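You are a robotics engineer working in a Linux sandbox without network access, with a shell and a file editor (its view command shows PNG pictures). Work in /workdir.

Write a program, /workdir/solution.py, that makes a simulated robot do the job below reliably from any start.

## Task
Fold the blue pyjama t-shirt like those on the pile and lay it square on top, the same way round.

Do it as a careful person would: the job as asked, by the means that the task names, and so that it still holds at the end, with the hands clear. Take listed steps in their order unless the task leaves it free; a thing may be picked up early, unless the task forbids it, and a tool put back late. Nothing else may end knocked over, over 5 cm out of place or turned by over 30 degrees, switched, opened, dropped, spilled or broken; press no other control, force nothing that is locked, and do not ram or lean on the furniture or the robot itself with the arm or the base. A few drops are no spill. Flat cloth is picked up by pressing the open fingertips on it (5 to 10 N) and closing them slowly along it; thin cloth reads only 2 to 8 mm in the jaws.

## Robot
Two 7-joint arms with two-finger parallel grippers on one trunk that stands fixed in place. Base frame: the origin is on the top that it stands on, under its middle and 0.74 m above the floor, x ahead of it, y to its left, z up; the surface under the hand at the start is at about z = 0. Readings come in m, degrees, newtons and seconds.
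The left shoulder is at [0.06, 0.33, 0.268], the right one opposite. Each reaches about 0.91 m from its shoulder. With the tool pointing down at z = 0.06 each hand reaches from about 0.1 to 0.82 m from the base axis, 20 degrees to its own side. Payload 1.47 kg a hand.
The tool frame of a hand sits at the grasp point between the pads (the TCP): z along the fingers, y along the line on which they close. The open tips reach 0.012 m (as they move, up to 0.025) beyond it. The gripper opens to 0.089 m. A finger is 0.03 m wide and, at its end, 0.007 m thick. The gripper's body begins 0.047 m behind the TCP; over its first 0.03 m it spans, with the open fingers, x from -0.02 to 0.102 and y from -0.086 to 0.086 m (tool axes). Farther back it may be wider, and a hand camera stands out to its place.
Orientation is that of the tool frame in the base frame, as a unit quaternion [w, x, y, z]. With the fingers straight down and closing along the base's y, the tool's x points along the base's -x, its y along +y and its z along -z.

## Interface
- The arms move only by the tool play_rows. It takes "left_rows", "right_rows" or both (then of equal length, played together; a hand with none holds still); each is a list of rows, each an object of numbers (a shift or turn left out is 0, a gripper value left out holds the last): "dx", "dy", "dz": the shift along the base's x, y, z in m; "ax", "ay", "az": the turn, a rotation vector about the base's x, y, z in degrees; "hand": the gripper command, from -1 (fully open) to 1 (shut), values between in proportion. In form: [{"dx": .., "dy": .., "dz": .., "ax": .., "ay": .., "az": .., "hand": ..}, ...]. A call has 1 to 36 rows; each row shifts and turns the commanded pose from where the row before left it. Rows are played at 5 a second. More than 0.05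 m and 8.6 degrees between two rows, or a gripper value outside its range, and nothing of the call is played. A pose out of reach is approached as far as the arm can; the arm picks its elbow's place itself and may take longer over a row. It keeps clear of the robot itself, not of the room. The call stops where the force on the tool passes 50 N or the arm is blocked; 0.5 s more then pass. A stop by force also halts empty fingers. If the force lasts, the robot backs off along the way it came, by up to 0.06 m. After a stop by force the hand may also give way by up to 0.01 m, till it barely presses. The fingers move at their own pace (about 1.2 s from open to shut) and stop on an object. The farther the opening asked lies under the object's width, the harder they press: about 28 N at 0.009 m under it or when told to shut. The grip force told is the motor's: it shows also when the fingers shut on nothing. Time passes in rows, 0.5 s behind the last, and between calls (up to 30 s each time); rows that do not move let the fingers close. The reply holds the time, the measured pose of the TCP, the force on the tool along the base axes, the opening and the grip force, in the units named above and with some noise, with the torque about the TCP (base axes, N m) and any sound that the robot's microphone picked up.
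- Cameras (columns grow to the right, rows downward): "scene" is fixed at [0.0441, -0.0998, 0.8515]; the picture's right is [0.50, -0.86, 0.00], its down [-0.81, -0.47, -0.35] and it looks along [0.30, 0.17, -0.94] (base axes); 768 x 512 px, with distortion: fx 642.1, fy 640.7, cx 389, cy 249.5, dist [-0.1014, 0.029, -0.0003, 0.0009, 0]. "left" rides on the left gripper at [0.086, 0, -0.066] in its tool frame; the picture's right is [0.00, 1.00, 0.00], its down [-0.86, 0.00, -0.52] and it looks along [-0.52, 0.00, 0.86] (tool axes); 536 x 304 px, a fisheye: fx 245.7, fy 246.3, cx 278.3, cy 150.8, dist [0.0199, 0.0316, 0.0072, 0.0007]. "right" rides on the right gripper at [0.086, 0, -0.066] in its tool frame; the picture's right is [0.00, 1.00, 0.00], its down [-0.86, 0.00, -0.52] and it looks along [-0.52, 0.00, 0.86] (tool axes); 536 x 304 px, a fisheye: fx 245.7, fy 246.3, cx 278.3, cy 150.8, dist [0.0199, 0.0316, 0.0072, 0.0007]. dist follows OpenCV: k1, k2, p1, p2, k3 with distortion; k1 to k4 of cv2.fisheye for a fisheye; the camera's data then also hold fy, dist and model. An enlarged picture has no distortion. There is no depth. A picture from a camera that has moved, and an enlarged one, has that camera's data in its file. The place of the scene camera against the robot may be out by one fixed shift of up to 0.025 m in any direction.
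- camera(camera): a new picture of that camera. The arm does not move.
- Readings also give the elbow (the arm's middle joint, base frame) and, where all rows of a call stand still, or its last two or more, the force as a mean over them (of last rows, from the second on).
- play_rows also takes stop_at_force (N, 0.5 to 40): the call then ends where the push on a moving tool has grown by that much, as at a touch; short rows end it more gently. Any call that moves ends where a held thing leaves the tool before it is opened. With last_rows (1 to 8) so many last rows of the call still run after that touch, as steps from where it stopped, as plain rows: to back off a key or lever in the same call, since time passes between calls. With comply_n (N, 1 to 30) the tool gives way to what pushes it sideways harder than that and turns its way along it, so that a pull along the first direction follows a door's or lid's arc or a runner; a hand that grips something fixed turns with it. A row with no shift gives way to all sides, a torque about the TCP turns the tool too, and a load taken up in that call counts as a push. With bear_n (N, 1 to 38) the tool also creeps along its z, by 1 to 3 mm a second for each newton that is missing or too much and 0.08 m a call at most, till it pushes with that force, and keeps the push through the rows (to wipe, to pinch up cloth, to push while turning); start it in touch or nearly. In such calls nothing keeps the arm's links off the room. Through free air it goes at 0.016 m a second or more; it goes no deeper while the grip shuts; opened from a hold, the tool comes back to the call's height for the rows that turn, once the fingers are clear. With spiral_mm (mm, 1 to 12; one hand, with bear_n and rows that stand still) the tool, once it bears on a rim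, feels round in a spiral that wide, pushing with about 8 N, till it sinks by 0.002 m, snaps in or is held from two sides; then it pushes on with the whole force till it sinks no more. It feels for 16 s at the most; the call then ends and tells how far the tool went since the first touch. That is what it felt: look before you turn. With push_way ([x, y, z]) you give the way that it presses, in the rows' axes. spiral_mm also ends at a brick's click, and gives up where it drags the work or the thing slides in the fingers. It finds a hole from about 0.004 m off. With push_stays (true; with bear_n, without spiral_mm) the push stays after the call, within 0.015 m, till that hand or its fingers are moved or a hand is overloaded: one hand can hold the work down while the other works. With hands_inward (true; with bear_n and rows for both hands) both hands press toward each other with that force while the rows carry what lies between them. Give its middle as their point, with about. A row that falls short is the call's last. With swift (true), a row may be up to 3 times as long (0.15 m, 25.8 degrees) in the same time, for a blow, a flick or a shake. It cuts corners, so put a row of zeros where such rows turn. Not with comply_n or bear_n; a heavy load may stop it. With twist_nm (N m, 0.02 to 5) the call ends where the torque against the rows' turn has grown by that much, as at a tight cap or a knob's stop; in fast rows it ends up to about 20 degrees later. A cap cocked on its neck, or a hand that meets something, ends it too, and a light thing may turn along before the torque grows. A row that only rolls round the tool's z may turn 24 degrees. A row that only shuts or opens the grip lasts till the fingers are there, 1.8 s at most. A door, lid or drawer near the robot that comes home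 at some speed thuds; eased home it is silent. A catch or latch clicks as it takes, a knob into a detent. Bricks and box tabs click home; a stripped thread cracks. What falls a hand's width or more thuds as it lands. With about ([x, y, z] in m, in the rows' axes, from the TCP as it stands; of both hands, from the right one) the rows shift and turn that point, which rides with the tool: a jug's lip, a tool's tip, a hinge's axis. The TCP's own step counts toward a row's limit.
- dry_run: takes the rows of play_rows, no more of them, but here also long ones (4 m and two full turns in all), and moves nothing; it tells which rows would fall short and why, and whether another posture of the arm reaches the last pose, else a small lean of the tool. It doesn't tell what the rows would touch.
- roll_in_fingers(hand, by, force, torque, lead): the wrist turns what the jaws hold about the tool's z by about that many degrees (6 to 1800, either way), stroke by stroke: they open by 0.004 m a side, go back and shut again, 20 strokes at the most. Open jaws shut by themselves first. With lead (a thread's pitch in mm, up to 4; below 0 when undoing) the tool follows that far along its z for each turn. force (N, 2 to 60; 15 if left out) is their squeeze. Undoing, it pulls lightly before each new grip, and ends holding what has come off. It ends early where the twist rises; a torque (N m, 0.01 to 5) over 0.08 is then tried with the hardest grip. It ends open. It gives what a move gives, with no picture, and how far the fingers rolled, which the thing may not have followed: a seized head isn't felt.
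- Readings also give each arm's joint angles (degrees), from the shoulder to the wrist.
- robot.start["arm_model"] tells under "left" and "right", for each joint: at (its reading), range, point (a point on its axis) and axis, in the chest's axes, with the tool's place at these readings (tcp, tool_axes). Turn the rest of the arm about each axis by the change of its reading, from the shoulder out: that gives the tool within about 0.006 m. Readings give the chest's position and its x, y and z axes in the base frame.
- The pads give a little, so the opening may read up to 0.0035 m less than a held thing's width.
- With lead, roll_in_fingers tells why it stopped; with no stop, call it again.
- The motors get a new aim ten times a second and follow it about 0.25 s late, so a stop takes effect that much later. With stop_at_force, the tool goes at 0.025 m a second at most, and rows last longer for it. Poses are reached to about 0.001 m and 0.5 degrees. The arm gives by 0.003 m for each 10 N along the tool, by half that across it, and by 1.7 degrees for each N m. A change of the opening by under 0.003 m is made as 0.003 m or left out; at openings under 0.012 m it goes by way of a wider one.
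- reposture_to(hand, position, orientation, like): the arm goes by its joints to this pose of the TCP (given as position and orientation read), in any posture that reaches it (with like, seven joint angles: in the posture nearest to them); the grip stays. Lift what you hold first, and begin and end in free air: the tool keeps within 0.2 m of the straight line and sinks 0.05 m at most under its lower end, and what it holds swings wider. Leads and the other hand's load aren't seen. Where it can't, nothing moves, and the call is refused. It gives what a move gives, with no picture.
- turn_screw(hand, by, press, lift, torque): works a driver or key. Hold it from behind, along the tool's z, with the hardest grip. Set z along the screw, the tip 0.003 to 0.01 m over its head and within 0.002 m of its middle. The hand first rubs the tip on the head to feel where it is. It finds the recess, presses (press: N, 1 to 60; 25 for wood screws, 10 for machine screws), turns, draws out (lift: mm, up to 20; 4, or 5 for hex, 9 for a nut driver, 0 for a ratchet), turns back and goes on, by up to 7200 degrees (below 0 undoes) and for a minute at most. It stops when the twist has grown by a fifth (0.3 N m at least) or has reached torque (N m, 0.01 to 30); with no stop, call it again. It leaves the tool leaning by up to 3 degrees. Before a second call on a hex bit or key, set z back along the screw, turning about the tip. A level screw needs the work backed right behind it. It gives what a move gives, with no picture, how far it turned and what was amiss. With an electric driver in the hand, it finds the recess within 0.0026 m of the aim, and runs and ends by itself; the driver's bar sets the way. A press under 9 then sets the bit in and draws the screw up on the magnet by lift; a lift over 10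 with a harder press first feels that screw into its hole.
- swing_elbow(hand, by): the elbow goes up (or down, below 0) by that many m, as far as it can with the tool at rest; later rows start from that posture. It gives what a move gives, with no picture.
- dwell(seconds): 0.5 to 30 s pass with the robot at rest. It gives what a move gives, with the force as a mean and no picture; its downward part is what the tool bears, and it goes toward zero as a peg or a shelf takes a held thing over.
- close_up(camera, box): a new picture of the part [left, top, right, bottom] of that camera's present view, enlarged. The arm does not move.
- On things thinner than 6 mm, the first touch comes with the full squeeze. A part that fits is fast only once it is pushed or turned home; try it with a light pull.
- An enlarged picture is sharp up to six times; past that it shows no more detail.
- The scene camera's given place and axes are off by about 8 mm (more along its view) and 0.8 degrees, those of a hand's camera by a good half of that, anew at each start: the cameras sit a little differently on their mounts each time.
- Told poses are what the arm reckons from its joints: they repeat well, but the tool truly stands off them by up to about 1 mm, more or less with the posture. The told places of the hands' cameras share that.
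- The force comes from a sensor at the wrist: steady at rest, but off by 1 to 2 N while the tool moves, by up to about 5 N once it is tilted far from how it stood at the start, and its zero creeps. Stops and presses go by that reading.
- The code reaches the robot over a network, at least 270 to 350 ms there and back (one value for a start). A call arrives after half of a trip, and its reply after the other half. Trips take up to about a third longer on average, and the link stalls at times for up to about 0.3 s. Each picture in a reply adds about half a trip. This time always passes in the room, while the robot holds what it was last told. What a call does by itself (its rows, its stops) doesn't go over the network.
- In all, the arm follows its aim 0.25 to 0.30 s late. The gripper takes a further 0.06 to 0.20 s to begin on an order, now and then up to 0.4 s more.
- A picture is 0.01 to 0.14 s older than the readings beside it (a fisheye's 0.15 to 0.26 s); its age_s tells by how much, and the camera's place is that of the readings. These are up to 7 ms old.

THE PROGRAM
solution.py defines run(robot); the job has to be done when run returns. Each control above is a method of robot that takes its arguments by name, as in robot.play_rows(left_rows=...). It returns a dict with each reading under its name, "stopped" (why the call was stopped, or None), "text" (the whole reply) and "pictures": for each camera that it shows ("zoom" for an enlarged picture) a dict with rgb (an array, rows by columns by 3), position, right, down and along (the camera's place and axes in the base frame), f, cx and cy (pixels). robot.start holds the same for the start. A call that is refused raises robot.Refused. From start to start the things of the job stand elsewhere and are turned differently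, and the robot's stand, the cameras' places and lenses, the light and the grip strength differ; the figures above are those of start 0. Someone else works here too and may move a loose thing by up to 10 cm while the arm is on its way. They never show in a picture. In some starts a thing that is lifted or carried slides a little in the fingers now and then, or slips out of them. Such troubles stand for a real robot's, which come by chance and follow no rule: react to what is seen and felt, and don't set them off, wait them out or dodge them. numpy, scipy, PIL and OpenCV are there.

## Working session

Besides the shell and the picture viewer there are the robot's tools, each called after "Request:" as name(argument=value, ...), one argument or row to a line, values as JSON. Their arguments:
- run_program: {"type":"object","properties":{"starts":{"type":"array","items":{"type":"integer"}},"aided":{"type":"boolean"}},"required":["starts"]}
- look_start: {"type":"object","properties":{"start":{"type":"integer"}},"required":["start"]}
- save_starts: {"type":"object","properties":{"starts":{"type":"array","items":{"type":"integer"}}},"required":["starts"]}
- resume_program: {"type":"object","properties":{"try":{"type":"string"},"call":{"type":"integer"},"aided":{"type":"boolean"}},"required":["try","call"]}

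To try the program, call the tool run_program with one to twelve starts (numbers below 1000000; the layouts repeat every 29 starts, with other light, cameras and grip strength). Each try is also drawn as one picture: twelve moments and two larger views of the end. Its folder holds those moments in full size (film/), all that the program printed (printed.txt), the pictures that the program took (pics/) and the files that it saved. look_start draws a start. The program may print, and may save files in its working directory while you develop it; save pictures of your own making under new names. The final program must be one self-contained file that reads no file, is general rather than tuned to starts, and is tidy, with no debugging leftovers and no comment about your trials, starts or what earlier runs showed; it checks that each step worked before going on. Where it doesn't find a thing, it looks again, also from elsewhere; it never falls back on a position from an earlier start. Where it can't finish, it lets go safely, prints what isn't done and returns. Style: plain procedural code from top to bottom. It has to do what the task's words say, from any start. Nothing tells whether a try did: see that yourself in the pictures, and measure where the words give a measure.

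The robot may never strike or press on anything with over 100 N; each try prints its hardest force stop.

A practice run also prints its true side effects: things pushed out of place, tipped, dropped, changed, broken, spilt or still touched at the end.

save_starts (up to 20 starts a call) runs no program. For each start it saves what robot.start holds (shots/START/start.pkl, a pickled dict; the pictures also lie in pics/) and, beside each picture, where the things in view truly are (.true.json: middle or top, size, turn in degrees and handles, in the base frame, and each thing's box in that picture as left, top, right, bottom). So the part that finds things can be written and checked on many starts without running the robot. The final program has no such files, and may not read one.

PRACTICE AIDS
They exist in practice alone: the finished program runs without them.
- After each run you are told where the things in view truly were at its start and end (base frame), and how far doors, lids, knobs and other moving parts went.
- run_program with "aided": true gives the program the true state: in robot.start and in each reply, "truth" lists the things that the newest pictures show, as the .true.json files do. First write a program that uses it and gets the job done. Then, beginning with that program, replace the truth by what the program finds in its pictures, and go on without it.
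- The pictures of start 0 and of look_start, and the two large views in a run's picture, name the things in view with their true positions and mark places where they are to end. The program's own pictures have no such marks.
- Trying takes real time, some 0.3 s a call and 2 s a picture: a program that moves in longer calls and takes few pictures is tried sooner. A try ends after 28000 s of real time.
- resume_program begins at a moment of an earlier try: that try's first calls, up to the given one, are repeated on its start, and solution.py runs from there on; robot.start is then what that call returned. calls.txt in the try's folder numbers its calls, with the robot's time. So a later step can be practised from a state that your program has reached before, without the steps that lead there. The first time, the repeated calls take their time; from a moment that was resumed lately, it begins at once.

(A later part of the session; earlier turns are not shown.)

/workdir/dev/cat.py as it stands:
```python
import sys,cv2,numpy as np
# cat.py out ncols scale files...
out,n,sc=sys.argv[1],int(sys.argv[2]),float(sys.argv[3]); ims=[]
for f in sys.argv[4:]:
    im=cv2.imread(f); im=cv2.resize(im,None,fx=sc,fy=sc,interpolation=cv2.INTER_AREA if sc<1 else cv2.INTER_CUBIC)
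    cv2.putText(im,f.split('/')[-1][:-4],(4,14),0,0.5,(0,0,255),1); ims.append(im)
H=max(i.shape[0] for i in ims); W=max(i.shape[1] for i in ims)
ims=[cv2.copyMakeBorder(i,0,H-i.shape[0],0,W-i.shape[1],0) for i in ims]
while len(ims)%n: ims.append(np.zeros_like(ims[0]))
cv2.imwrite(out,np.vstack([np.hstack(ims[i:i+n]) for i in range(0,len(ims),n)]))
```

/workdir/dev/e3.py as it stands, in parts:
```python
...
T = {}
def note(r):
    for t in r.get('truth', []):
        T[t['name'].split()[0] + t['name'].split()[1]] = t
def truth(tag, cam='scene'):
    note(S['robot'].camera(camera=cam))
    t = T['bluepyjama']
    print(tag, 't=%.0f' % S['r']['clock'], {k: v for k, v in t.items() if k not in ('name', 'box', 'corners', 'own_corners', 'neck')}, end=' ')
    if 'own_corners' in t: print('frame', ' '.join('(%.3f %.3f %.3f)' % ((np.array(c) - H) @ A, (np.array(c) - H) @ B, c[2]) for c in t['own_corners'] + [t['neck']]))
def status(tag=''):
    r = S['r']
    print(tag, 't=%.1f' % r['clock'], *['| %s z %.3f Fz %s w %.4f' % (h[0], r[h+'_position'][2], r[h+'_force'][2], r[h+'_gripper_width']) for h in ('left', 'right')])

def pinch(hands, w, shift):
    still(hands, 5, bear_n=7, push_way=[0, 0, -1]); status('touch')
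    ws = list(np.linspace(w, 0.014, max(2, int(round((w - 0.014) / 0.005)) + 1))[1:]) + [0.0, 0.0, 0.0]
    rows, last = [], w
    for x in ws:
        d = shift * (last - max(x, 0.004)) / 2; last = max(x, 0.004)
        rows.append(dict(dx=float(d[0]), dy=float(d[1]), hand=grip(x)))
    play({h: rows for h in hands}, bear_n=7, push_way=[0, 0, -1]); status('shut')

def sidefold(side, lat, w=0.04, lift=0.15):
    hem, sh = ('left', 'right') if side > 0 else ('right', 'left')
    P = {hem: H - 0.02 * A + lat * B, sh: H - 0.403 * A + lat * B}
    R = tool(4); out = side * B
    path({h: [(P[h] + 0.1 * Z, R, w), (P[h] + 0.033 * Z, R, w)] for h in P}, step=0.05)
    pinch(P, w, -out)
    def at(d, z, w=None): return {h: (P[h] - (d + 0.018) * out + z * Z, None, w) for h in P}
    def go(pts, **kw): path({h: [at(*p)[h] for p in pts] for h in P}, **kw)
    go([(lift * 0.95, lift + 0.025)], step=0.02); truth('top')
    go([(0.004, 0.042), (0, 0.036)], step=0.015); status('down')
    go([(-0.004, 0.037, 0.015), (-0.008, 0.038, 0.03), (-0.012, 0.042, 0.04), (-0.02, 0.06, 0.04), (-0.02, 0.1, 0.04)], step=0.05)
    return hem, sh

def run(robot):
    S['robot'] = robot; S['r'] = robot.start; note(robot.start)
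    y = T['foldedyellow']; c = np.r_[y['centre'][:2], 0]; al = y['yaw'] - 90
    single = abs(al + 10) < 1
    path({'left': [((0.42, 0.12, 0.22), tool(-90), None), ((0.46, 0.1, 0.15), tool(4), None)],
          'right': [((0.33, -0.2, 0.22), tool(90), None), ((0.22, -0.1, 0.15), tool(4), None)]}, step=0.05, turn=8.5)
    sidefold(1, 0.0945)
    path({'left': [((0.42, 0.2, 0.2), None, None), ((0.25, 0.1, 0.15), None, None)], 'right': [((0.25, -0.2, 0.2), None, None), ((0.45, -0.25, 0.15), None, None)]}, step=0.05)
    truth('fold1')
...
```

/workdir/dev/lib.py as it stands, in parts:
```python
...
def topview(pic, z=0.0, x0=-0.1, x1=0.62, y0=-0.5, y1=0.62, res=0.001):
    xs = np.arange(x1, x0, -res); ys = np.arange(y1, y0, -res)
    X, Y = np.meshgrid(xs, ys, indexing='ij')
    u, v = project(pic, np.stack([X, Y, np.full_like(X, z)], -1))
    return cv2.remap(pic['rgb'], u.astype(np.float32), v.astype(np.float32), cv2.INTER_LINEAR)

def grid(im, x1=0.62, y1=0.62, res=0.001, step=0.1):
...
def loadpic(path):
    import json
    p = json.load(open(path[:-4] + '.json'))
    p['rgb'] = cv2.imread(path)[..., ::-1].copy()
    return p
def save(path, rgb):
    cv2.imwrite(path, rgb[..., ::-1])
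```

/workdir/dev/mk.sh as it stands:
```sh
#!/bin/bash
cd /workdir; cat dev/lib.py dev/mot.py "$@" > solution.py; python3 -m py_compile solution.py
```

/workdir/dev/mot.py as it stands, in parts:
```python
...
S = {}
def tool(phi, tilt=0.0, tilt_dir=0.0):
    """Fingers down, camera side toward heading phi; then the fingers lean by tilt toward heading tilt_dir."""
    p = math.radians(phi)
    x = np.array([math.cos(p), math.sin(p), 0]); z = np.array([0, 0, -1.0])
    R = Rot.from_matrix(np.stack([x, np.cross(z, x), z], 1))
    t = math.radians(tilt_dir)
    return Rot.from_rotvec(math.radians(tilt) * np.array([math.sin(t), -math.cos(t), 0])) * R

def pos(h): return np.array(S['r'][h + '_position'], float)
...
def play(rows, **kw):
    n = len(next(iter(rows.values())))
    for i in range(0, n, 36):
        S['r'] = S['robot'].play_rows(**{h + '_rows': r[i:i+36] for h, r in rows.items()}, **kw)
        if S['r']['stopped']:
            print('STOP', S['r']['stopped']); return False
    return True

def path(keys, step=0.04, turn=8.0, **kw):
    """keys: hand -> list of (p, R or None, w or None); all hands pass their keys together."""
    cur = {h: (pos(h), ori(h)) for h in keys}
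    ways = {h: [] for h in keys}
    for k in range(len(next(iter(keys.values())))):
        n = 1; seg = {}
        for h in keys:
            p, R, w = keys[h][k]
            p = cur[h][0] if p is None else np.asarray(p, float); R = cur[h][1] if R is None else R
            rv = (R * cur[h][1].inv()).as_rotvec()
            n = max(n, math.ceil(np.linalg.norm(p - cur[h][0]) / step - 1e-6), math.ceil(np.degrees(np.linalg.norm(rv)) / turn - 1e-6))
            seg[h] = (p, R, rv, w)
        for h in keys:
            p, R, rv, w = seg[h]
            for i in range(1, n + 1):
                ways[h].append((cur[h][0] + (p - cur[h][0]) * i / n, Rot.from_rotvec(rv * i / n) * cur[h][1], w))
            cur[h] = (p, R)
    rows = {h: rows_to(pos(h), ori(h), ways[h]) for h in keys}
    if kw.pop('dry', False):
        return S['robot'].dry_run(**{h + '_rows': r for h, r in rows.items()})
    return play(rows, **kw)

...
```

View /workdir/dev/o.png

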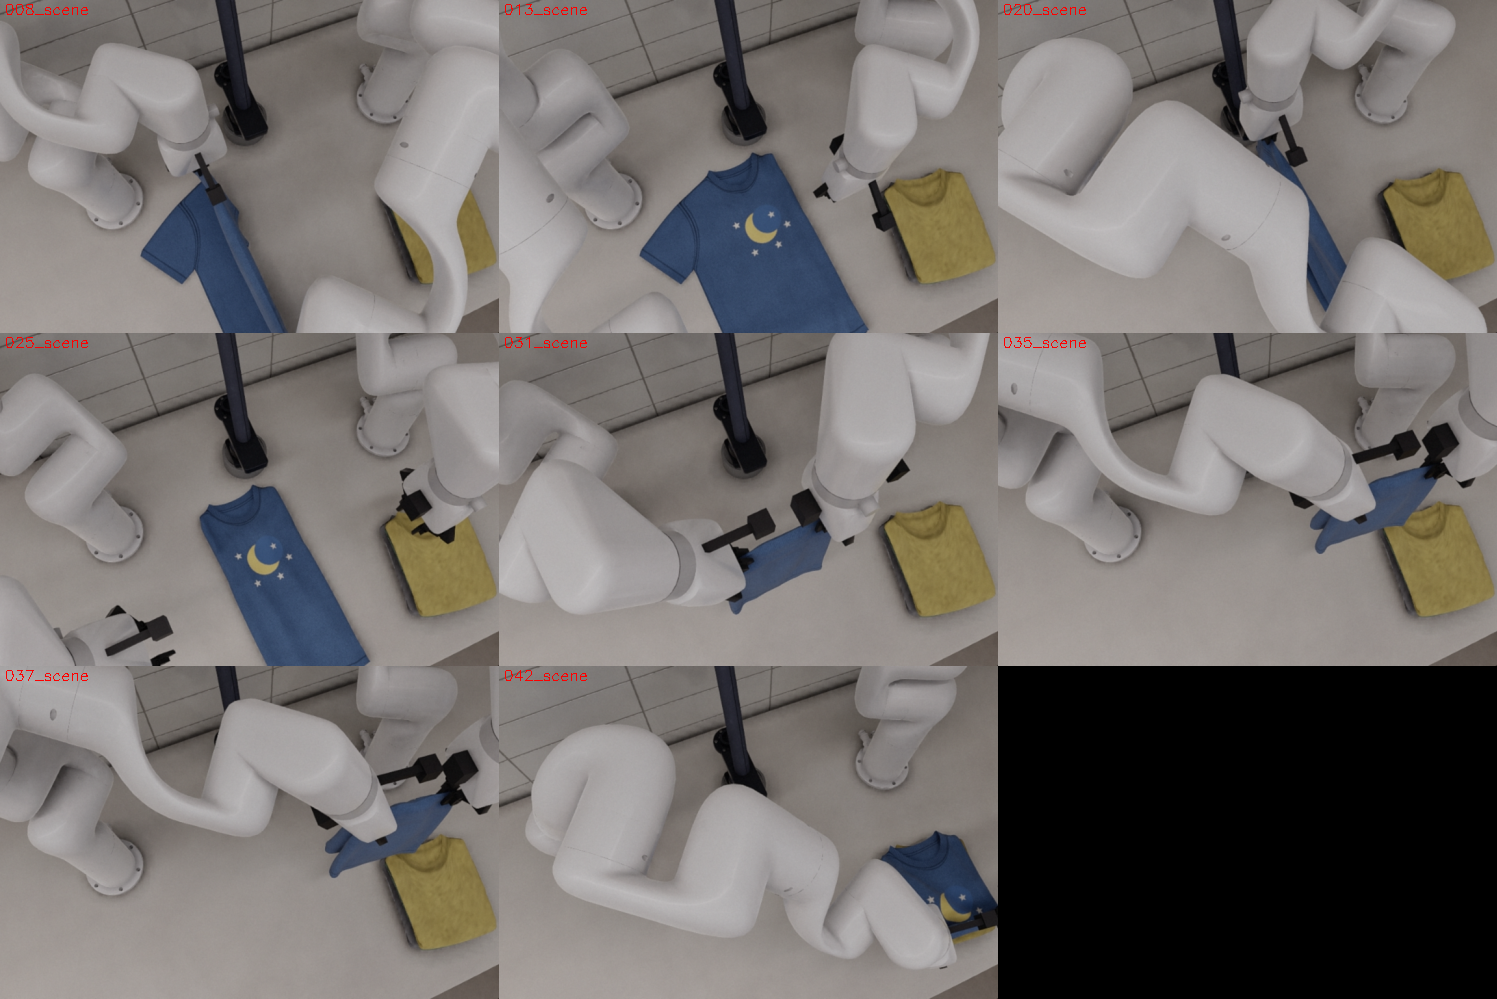

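```bash
cd /workdir; python3 dev/cat.py dev/o.png 2 1 runs/005_start28/pics/0{32_left,33_right,43_left,44_right}.png runs/005_start35/pics/0{43_left,44_right}.png; grep -E "fold1|fold2|lifted|shut" runs/005_start{35,15,3}/printed.txt | cut -c10-230; cat > dev/t1.py <<'E'
import sys; sys.path.insert(0,'dev')
from lib import *
ims=[grid(topview(loadpic(f'runs/005_start{s}/pics/025_scene.png'),z=0.008,x0=0.0,x1=0.58,y0=-0.22,y1=0.12),x1=0.58,y1=0.12) for s in (28,35,15,3)]
save('dev/o2.png',np.hstack(ims))
E
python3 dev/t1.py
```

```text
start35/printed.txt:shut t=11.8 | l z 0.027 Fz 6.6 w 0.0047 | r z 0.027 Fz 5.7 w 0.0044
start35/printed.txt:fold1 t=24 {'centre': [0.286, -0.077, 0.005], 'top_z': 0.02, 'lies_open': 0.79} frame (0.001 -0.163 0.002) (-0.002 0.051 0.002) (-0.337 -0.020 0.001) (-0.348 -0.247 0.003) (-0.429 0.004 0.002)
start35/printed.txt:shut t=32.5 | l z 0.027 Fz 5.9 w 0.0036 | r z 0.027 Fz 7.5 w 0.0040
start35/printed.txt:fold2 t=46 {'centre': [0.284, -0.048, 0.007], 'top_z': 0.022, 'lies_open': 0.53} frame (-0.003 -0.031 0.002) (-0.003 0.051 0.002) (-0.335 -0.021 0.001) (-0.351 0.038 0.005) (-0.428 0.003 0.002)
start35/printed.txt:shut t=54.4 | l z 0.029 Fz 8.5 w 0.0072 | r z 0.032 Fz 7.5 w 0.0076
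start35/printed.txt:lifted t=58 {'centre': [0.272, -0.048, 0.19], 'top_z': 0.298, 'lies_open': 0.11} frame (-0.236 -0.053 0.079) (-0.228 0.041 0.081) (-0.225 0.002 0.140) (-0.251 0.030 0.145) (-0.270 -0.004 0.083)
start15/printed.txt:shut t=11.8 | l z 0.027 Fz 6.7 w 0.0040 | r z 0.027 Fz 7.8 w 0.0045
start15/printed.txt:fold1 t=24 {'centre': [0.286, -0.077, 0.005], 'top_z': 0.02, 'lies_open': 0.78} frame (0.001 -0.160 0.002) (-0.004 0.058 0.002) (-0.340 -0.025 0.001) (-0.346 -0.246 0.002) (-0.428 0.005 0.002)
start15/printed.txt:shut t=31.5 | l z 0.027 Fz 5.8 w 0.0045 | r z 0.028 Fz 7.6 w 0.0040
start15/printed.txt:fold2 t=44 {'centre': [0.284, -0.047, 0.008], 'top_z': 0.027, 'lies_open': 0.53} frame (-0.001 -0.037 0.002) (-0.004 0.058 0.002) (-0.338 -0.024 0.001) (-0.348 0.036 0.005) (-0.427 0.002 0.002)
start15/printed.txt:shut t=52.0 | l z 0.029 Fz 7.5 w 0.0075 | r z 0.033 Fz 6.2 w 0.0075
start15/printed.txt:lifted t=56 {'centre': [0.274, -0.046, 0.187], 'top_z': 0.296, 'lies_open': 0.1} frame (-0.236 -0.044 0.077) (-0.234 0.055 0.076) (-0.216 -0.003 0.144) (-0.248 0.035 0.146) (-0.258 0.002 0.078)
start3/printed.txt:shut t=11.9 | l z 0.027 Fz 7.1 w 0.0040 | r z 0.027 Fz 7.4 w 0.0040
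start3/printed.txt:fold1 t=24 {'centre': [0.287, -0.076, 0.005], 'top_z': 0.021, 'lies_open': 0.79} frame (0.002 -0.162 0.002) (-0.005 0.054 0.002) (-0.337 -0.029 0.001) (-0.346 -0.247 0.003) (-0.427 0.005 0.002)
start3/printed.txt:shut t=32.0 | l z 0.027 Fz 6.0 w 0.0040 | r z 0.027 Fz 7.7 w 0.0040
start3/printed.txt:fold2 t=45 {'centre': [0.284, -0.046, 0.007], 'top_z': 0.023, 'lies_open': 0.54} frame (0.001 -0.027 0.002) (-0.005 0.052 0.002) (-0.338 -0.032 0.001) (-0.348 0.039 0.005) (-0.427 0.006 0.002)
start3/printed.txt:shut t=54.1 | l z 0.029 Fz 7.9 w 0.0048 | r z 0.200 Fz 0.1 w 0.0404
start3/printed.txt:lifted t=58 {'centre': [0.273, -0.044, 0.173], 'top_z': 0.304, 'lies_open': 0.13} frame (-0.169 -0.019 0.057) (-0.177 0.018 0.065) (-0.244 0.004 0.085) (-0.246 0.018 0.100) (-0.245 0.046 0.094)Traceback (most recent call last):
  File "/workdir/dev/t1.py", line 3, in <module>
    ims=[grid(topview(loadpic(f'runs/005_start{s}/pics/025_scene.png'),z=0.008,x0=0.0,x1=0.58,y0=-0.22,y1=0.12),x1=0.58,y1=0.12) for s in (28,35,15,3)]
                      ~~~~~~~^^^^^^^^^^^^^^^^^^^^^^^^^^^^^^^^^^^^^^^^^
  File "/workdir/dev/lib.py", line 46, in loadpic
    p = json.load(open(path[:-4] + '.json'))
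                  ~~~~^^^^^^^^^^^^^^^^^^^^^
FileNotFoundError: [Errno 2] No such file or directory: 'runs/005_start15/pics/025_scene.json'
```

View /workdir/dev/o.png

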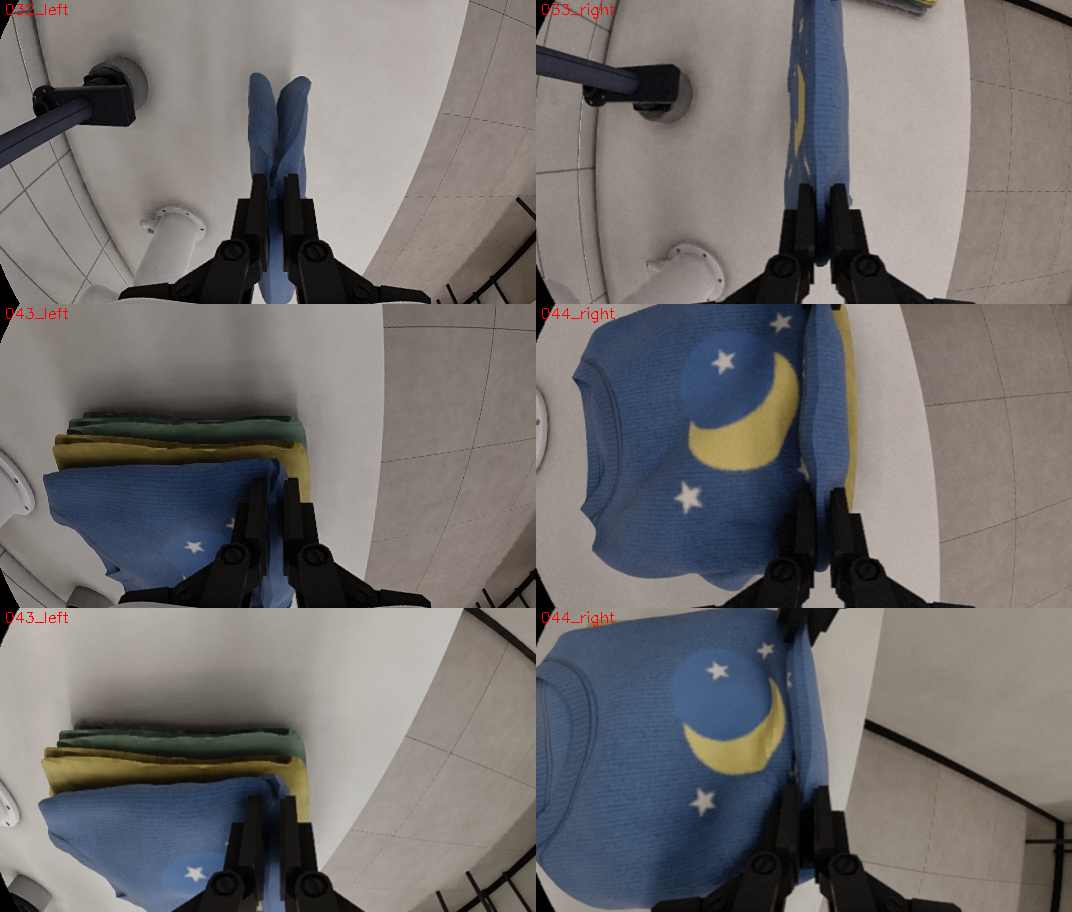

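View /workdir/dev/o2.png

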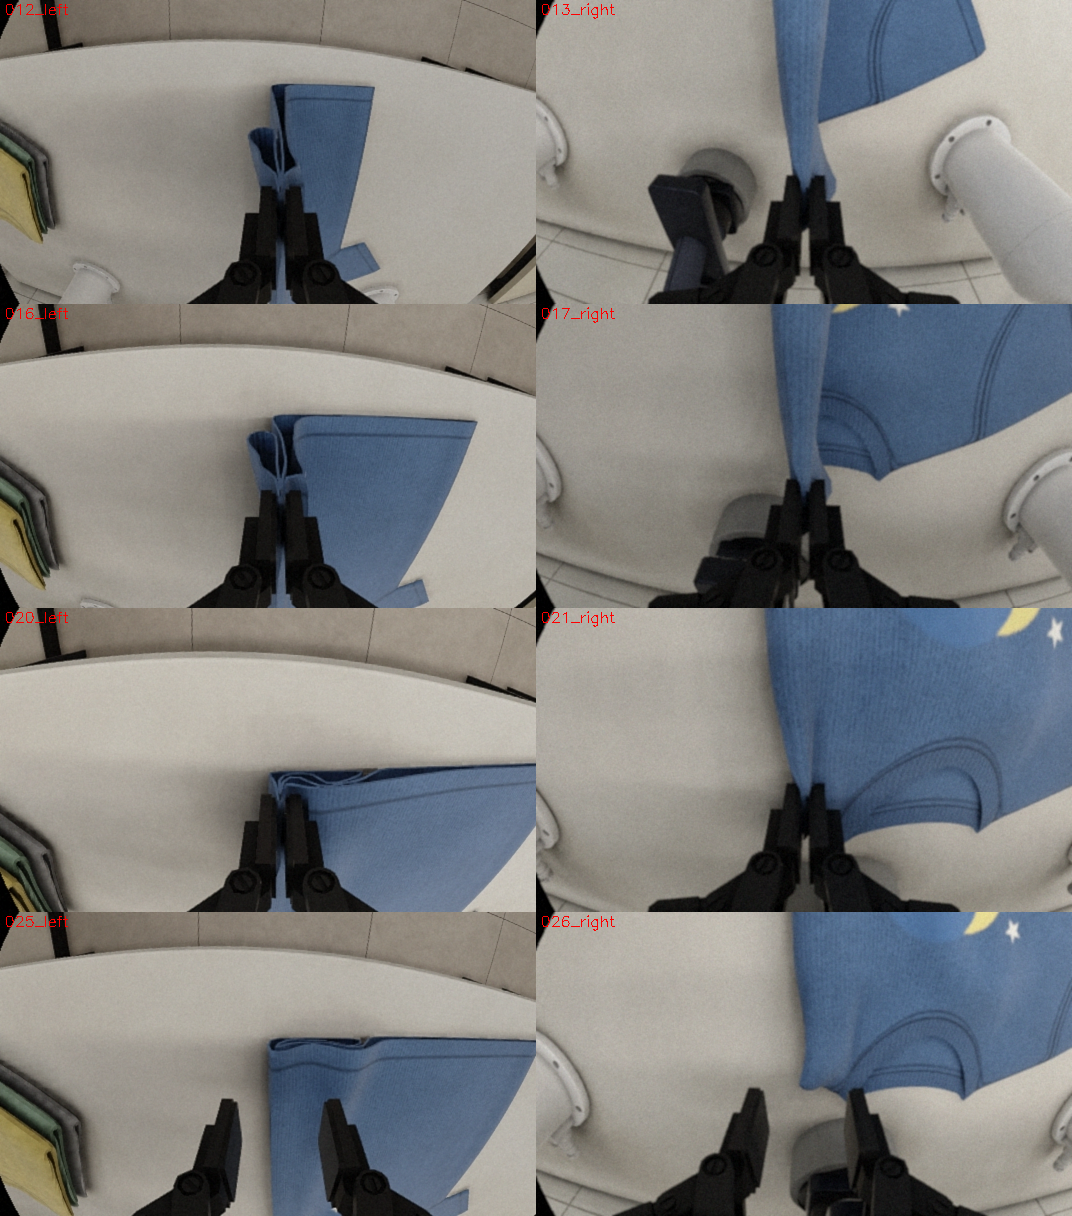

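```bash
cd /workdir
cat > dev/elb.py <<'E'
import sys,json,pickle; sys.path.insert(0,'dev')
exec(open('dev/lib.py').read()); exec(open('dev/mot.py').read())
from scipy.optimize import least_squares
M=pickle.load(open('shots/0/start.pkl','rb'))['arm_model']
def fk(h,q):
    m=M[h]; R=Rot.identity(); t=np.zeros(3); pts=[]
    for i in range(7):
        p=np.array(m['point'][i]); pts.append(R.apply(p)+t)
        r=Rot.from_rotvec(np.array(m['axis'][i])*math.radians(q[i]-m['at'][i]))
        t=R.apply(p-r.apply(p))+t; R=R*r
    return R.apply(m['tcp'])+t+[0,0,.268], R*Rot.from_matrix(np.array(m['tool_axes']).T), np.array(pts)+[0,0,.268]
def ik(h,p,R,q0):
    def f(q):
        a,b,_=fk(h,q); return np.r_[(a-p)*100,(b*R.inv()).as_rotvec()*30,q[2]*0.002,(q-q0)*0.0002]
    r=least_squares(f,q0); a,b,pts=fk(h,r.x)
    return r.x,np.linalg.norm(a-p),pts
def simple(h,p,R):
    sh=np.array([0.06,0.33 if h=='left' else -0.33,0.268]); z=R.apply([0,0,1]); q=p-0.247*z-sh
    u=q-(q@z)*z; w=q-0.076*u/np.linalg.norm(u); d=np.linalg.norm(w)
    el=math.asin(w[2]/d)+math.acos(np.clip((0.2977**2+d*d-0.3512**2)/(2*0.2977*d),-1,1))
    return 0.06+0.2977*math.cos(el)*w[0]/np.hypot(w[0],w[1]), 0.649-d
Q0={'left':np.array([13.5,-21.6,14.1,134,5.6,67,28.4]),'right':np.array([30.3,-29.9,-15.3,140.1,-8.2,69.2,15.8])}
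def show(tag,h,p,R):
    p=np.array(p,float); q,e,pts=ik(h,p,R,Q0[h]); print(tag,h,np.round(p,2),'err %.3f'%e,'q',np.round(q).astype(int),'elbow',np.round(pts[3],2),'simple %.2f %.2f'%simple(h,p,R))
if __name__=='__main__':
    show('chk','left',(0.3794,0.1497,0.2504),tool(4)); show('chk','right',(0.3,-0.4,0.25),tool(4))
    show('blocked','left',(0.25,0.22,0.307),tool(88)); show('blocked','left',(0.215,0.18,0.304),tool(98)); show('lifted','right',(0.28,-0.12,0.3),tool(94,30,94))
    show('lift2','right',(0.38,-0.06,0.3),tool(94,30,94));show('lift2','right',(0.38,-0.06,0.3),tool(94,45,94))
    show('V1','left',(0.32,0.27,0.33),tool(-90,38,-90)); show('V1','right',(0.32,-0.37,0.33),tool(90,38,90))
    show('V1b','left',(0.28,0.48,0.33),tool(-90,31,-90)); show('V1b','left',(0.37,0.38,0.33),tool(-90,31,-90))
    lay=pickle.load(open('dev/lay.pkl','rb'))
    for s in (15,17,14,27,28,12,9):
        x,y,al=lay[s]; a=np.array([math.cos(math.radians(al)),math.sin(math.radians(al)),0]); b=np.cross([0,0,1],a)
        F=np.array([x,y,0.29])-0.125*a+0.07*b
        for t in (30,45):
            R=tool(al+90,t,al+180); show('top%d t%d'%(s,t),'left',F-0.025*R.apply([0,0,1]),R)
E
python3 dev/elb.py
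```

```text
chk left [0.38 0.15 0.25] err 0.000 q [ 29 -21   0 134   0  67  33] elbow [0.01 0.36 0.56] simple 0.01 0.28
chk right [ 0.3  -0.4   0.25] err 0.000 q [-15 -47  -1 151  -1  76 -19] elbow [-0.11 -0.29  0.51] simple -0.11 0.36
blocked left [0.25 0.22 0.31] err 0.000 q [ 28 -53   1 145   1  88 117] elbow [-0.12  0.42  0.49] simple -0.11 0.33
blocked left [0.22 0.18 0.3 ] err 0.000 q [ 41 -54   2 145   1  88 140] elbow [-0.1   0.46  0.48] simple -0.09 0.33
lifted right [ 0.28 -0.12  0.3 ] err 0.000 q [ 26 -48  -1 150  29  69 -78] elbow [-0.1  -0.41  0.5 ] simple -0.11 0.36
lift2 right [ 0.38 -0.06  0.3 ] err 0.000 q [ 28 -22  -1 133  32  60 -81] elbow [ 0.01 -0.36  0.56] simple 0.01 0.28
lift2 right [ 0.38 -0.06  0.3 ] err 0.000 q [ 22 -23  -1 139  51  61 -97] elbow [-0.   -0.36  0.56] simple 0.01 0.32
V1 left [0.32 0.27 0.33] err 0.000 q [ -18  -40   -1  140   35   93 -111] elbow [-0.08  0.29  0.53] simple -0.05 0.32
V1 right [ 0.32 -0.37  0.33] err 0.000 q [ -35  -29   -2  132   29  101 -127] elbow [-0.02 -0.27  0.55] simple 0.00 0.28
V1b left [0.28 0.48 0.33] err 0.000 q [ -51  -23   -1  124   19  104 -141] elbow [0.02 0.28 0.56] simple 0.03 0.24
V1b left [0.37 0.38 0.33] err 0.000 q [ -29  -23   -1  125   26   94 -122] elbow [0.   0.3  0.56] simple 0.01 0.25
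top15 t30 left [0.15 0.41 0.31] err 0.000 q [-29 -47   0 140  -6 116  77] elbow [-0.1   0.24  0.51] simple -0.10 0.31
top15 t45 left [0.15 0.41 0.31] err 0.000 q [-26 -33   0 137  -7 120  80] elbow [-0.04  0.28  0.54] simple -0.04 0.30
top17 t30 left [0.18 0.51 0.31] err 0.000 q [-33 -37   0 136 -20 103  48] elbow [-0.05  0.26  0.53] simple -0.05 0.30
top17 t45 left [0.18 0.51 0.31] err 0.000 q [-26 -26   0 133 -25 110  55] elbow [-0.01  0.3   0.56] simple 0.00 0.29
top14 t30 left [0.22 0.53 0.31] err 0.000 q [-28 -33   0 135 -25  95  35] elbow [-0.04  0.28  0.54] simple -0.04 0.29
top14 t45 left [0.23 0.53 0.31] err 0.000 q [-19 -25   0 133 -32 103  44] elbow [-0.01  0.31  0.56] simple 0.00 0.29
top27 t30 left [0.2  0.47 0.31] err 0.000 q [-19 -39   0 138 -19 104  49] elbow [-0.08  0.28  0.53] simple -0.07 0.30
top27 t45 left [0.21 0.47 0.31] err 0.000 q [-12 -28   0 135 -24 111  56] elbow [-0.03  0.31  0.55] simple -0.01 0.29
top28 t30 left [0.27 0.36 0.31] err 0.000 q [ -2 -26   0 127  -6 108  78] elbow [-0.02  0.33  0.55] simple -0.02 0.25
top28 t45 left [0.28 0.36 0.31] err 0.000 q [  0 -13   0 120  -7 117  80] elbow [0.05 0.33 0.57] simple 0.05 0.22
top12 t30 left [0.17 0.36 0.31] err 0.000 q [-23 -47   0 141   4 116  98] elbow [-0.1   0.26  0.51] simple -0.09 0.31
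top12 t45 left [0.17 0.36 0.31] err 0.000 q [-24 -33   0 137   5 121  97] elbow [-0.05  0.28  0.54] simple -0.03 0.29
top9 t30 left [0.21 0.49 0.31] err 0.000 q [-21 -37   0 137 -21 101  45] elbow [-0.06  0.28  0.53] simple -0.06 0.30
top9 t45 left [0.22 0.49 0.31] err 0.000 q [-13 -26   0 134 -27 109  52] elbow [-0.02  0.31  0.55] simple -0.00 0.29
```

```bash
cd /workdir; python3 - <<'E'
s=open('dev/mot.py').read()
s=s.replace("""        if S['r']['stopped']:""","""        S['elbow'] = min(S.get('elbow', (1,)), *[(S['r'][h + '_elbow'][0], h, S['r']['clock']) for h in ('left', 'right')])
        if S['r']['stopped']:""").replace("def path(keys, step=0.04, turn=8.0, **kw):","def path(keys, step=0.048, turn=8.4, **kw):\n    step = min(step, 0.049)")
open('dev/mot.py','w').write(s)
s=open('dev/e3.py').read()
s=s[:s.index('def run(robot)')].replace("; status('touch')","").replace("; status('down')","").replace("; truth('top')","")
s=s.replace("path({h: [(P[h] + 0.1 * Z, R, w), (P[h] + 0.033 * Z, R, w)] for h in P}, step=0.05)","path({h: [(P[h] + 0.14 * Z, R, w)] for h in P}); both('hover%d' % side); path({h: [(P[h] + 0.033 * Z, R, w)] for h in P})")
s+='''
import pickle
PICS = {}
def both(tag):
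    for c in ('left', 'right'):
        r = S['robot'].camera(camera=c); note(r); PICS[tag + '_' + c] = r['pictures'][c]
    PICS[tag + '_truth'] = dict(T); PICS[tag + '_r'] = {k: v for k, v in S['r'].items() if k not in ('pictures', 'truth')}
    pickle.dump(PICS, open('pics.pkl', 'wb'))

def run(robot):
    S['robot'] = robot; S['r'] = robot.start; note(robot.start)
    for c in ('left', 'right', 'scene'): PICS['start_' + c] = robot.start['pictures'][c]
    path({'left': [((0.37, 0.22, 0.32), tool(-90, 36, -90), None)], 'right': [((0.35, -0.35, 0.32), tool(90, 36, 90), None)]}); both('side')
    path({'left': [((0.37, 0.44, 0.32), tool(-60, 31, -60), None)], 'right': [((0.45, -0.15, 0.3), tool(30, 15, 30), None)]}); both('pile')
    path({'left': [((0.47, 0.15, 0.28), tool(4), None)], 'right': [((0.44, -0.2, 0.28), tool(4), None)]}); both('far')
    y = T['foldedyellow']; c = np.r_[y['centre'][:2], 0]; al = y['yaw'] - 90
    var = int(y['yaw']) % 3
    sidefold(1, 0.0945)
    path({'left': [((0.44, 0.12, 0.24), None, None)], 'right': [((0.2, -0.08, 0.16), None, None)]})
    path({'left': [((0.44, 0.12, 0.26), None, None)], 'right': [((0.44, -0.2, 0.26), None, None)]}); both('fold1')
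    truth('fold1')
    sh = (np.array(T['bluepyjama']['neck']) - H) @ B
    path({'left': [((0.25, 0.05, 0.18), None, None)], 'right': [((0.48, -0.2, 0.2), None, None)]})
    sidefold(-1, sh - 0.0945)
    a = np.array([math.cos(math.radians(al)), math.sin(math.radians(al)), 0]); b = np.cross(Z, a); g = 0.07
    far = np.linalg.norm((c + 0.095 * a - g * b)[:2] - (0.06, -0.33))
    tilt = 45 if far > 0.75 else 30
    path({'left': [((0.2, 0.0, 0.17), tool(30), None), ((0.34, 0.1, 0.24), tool(94), None)], 'right': [((0.48, -0.17, 0.17), tool(30), None), ((0.35, -0.2, 0.24), tool(94, tilt, 94), None)]})
    both('fold2'); truth('fold2')
    sh = (np.array(T['bluepyjama']['neck']) - H) @ B
    M = H - 0.215 * A + sh * B; w = 0.055
    off = {'left': g, 'right': -g}; Rs = {'left': tool(94), 'right': tool(94, tilt, 94)}
    path({h: [(M + off[h] * B + 0.1 * Z, Rs[h], w), (M + off[h] * B + 0.038 * Z, Rs[h], w)] for h in off})
    pinch(off, w, A)
    M = M + 0.025 * A
    tip = {h: Rs[h].inv().apply(-0.026 * Z) for h in off}
    def key(P, ang, lean, ww=None):
        t = Rot.from_rotvec(math.radians(ang - 4) * Z); bb = t.apply(B); out = {}
        for h in off:
            R = Rot.from_rotvec(math.radians(lean[h == 'right']) * bb) * t * Rs[h]
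            out[h] = (P + off[h] * bb - R.apply(tip[h]), R, ww)
        return out
    def go(ks, **kw): return path({h: [k[h] for k in ks] for h in off}, **kw)
    near = c - 0.1145 * a; zp = 0.062; Lh = 0.229 - w / 2
    def at(u, hh): return near + u * a + (zp + hh) * Z
    go([key(M + 0.06 * A + 0.12 * Z, 4, (10, 0)), key(M + 0.08 * A + 0.03 * B + 0.29 * Z, 4, (35, 0))], step=0.025); both('lifted')
    go([key(np.array([0.34, 0.2, 0.295]), (al + 4) / 2, (50, 0)), key(at(0.0, Lh + 0.03), al, (50, 0))], step=0.025); both('over'); truth('over')
    fwd = -18 if far > 0.8 else 0; le = (0, 25, 25)[var]; re = fwd if far > 0.74 or var < 2 else 20; he = (0.02, 0.02, 0.026)[var]
    go([key(at(-0.012, Lh + 0.005), al, (50, 0)), key(at(0.09, Lh - 0.10), al, (35, 0)), key(at(Lh - 0.012, he + 0.008), al, (le, re)), key(at(Lh, he), al, (le, re))], step=0.015)
    both('down'); truth('down'); status()
    go([key(at(Lh + du, he + dh), al, (le, re), ww) for du, dh, ww in [(0.004, 0.001, 0.02), (0.008, 0.003, 0.035), (0.012, 0.007, 0.05), (0.02, 0.025, 0.05), (0.02, 0.07, 0.05)]])
    path({'left': [(pos('left') + 0.05 * Z, None, 0.089), (c + 0.3 * Z + 0.04 * b + 0.03 * a, tool(al + 90, 15, al + 90), 0.089)], 'right': [(pos('right') + 0.03 * Z - 0.1 * b, None, 0.089), ((0.42, 0.05, 0.25), tool(94, 45, 94), 0.089)]})
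    both('end')
    path({'left': [(c + 0.25 * Z + 0.07 * a, tool(al, 15, al), 0.089)]}); both('end2')
    truth('end'); print('var', var, 'tilt', tilt, 'far %.3f' % far, 'min elbow', S['elbow'])
'''
open('dev/e4.py','w').write(s)
E
dev/mk.sh dev/e4.py; python3 -c "
import pickle
print({k:(v[2],int(v[2]+90)%3) for k,v in pickle.load(open('dev/lay.pkl','rb')).items()})"
```

```text
{0: (-25.0, 2), 1: (-2.0, 1), 2: (-16.0, 2), 3: (-10.0, 2), 4: (15.0, 0), 5: (10.0, 1), 7: (-26.0, 1), 8: (30.0, 0), 9: (-24.0, 0), 10: (-24.0, 0), 11: (-22.0, 2), 12: (30.0, 0), 13: (-4.0, 2), 14: (-29.0, 1), 15: (17.0, 2), 16: (23.0, 2), 17: (-8.0, 1), 18: (16.0, 1), 19: (-7.0, 2), 20: (12.0, 0), 21: (-12.0, 0), 23: (17.0, 2), 24: (-20.0, 1), 25: (29.0, 2), 26: (2.0, 2), 27: (-21.0, 0), 28: (-9.0, 0), 6: (16.0, 1)}
```

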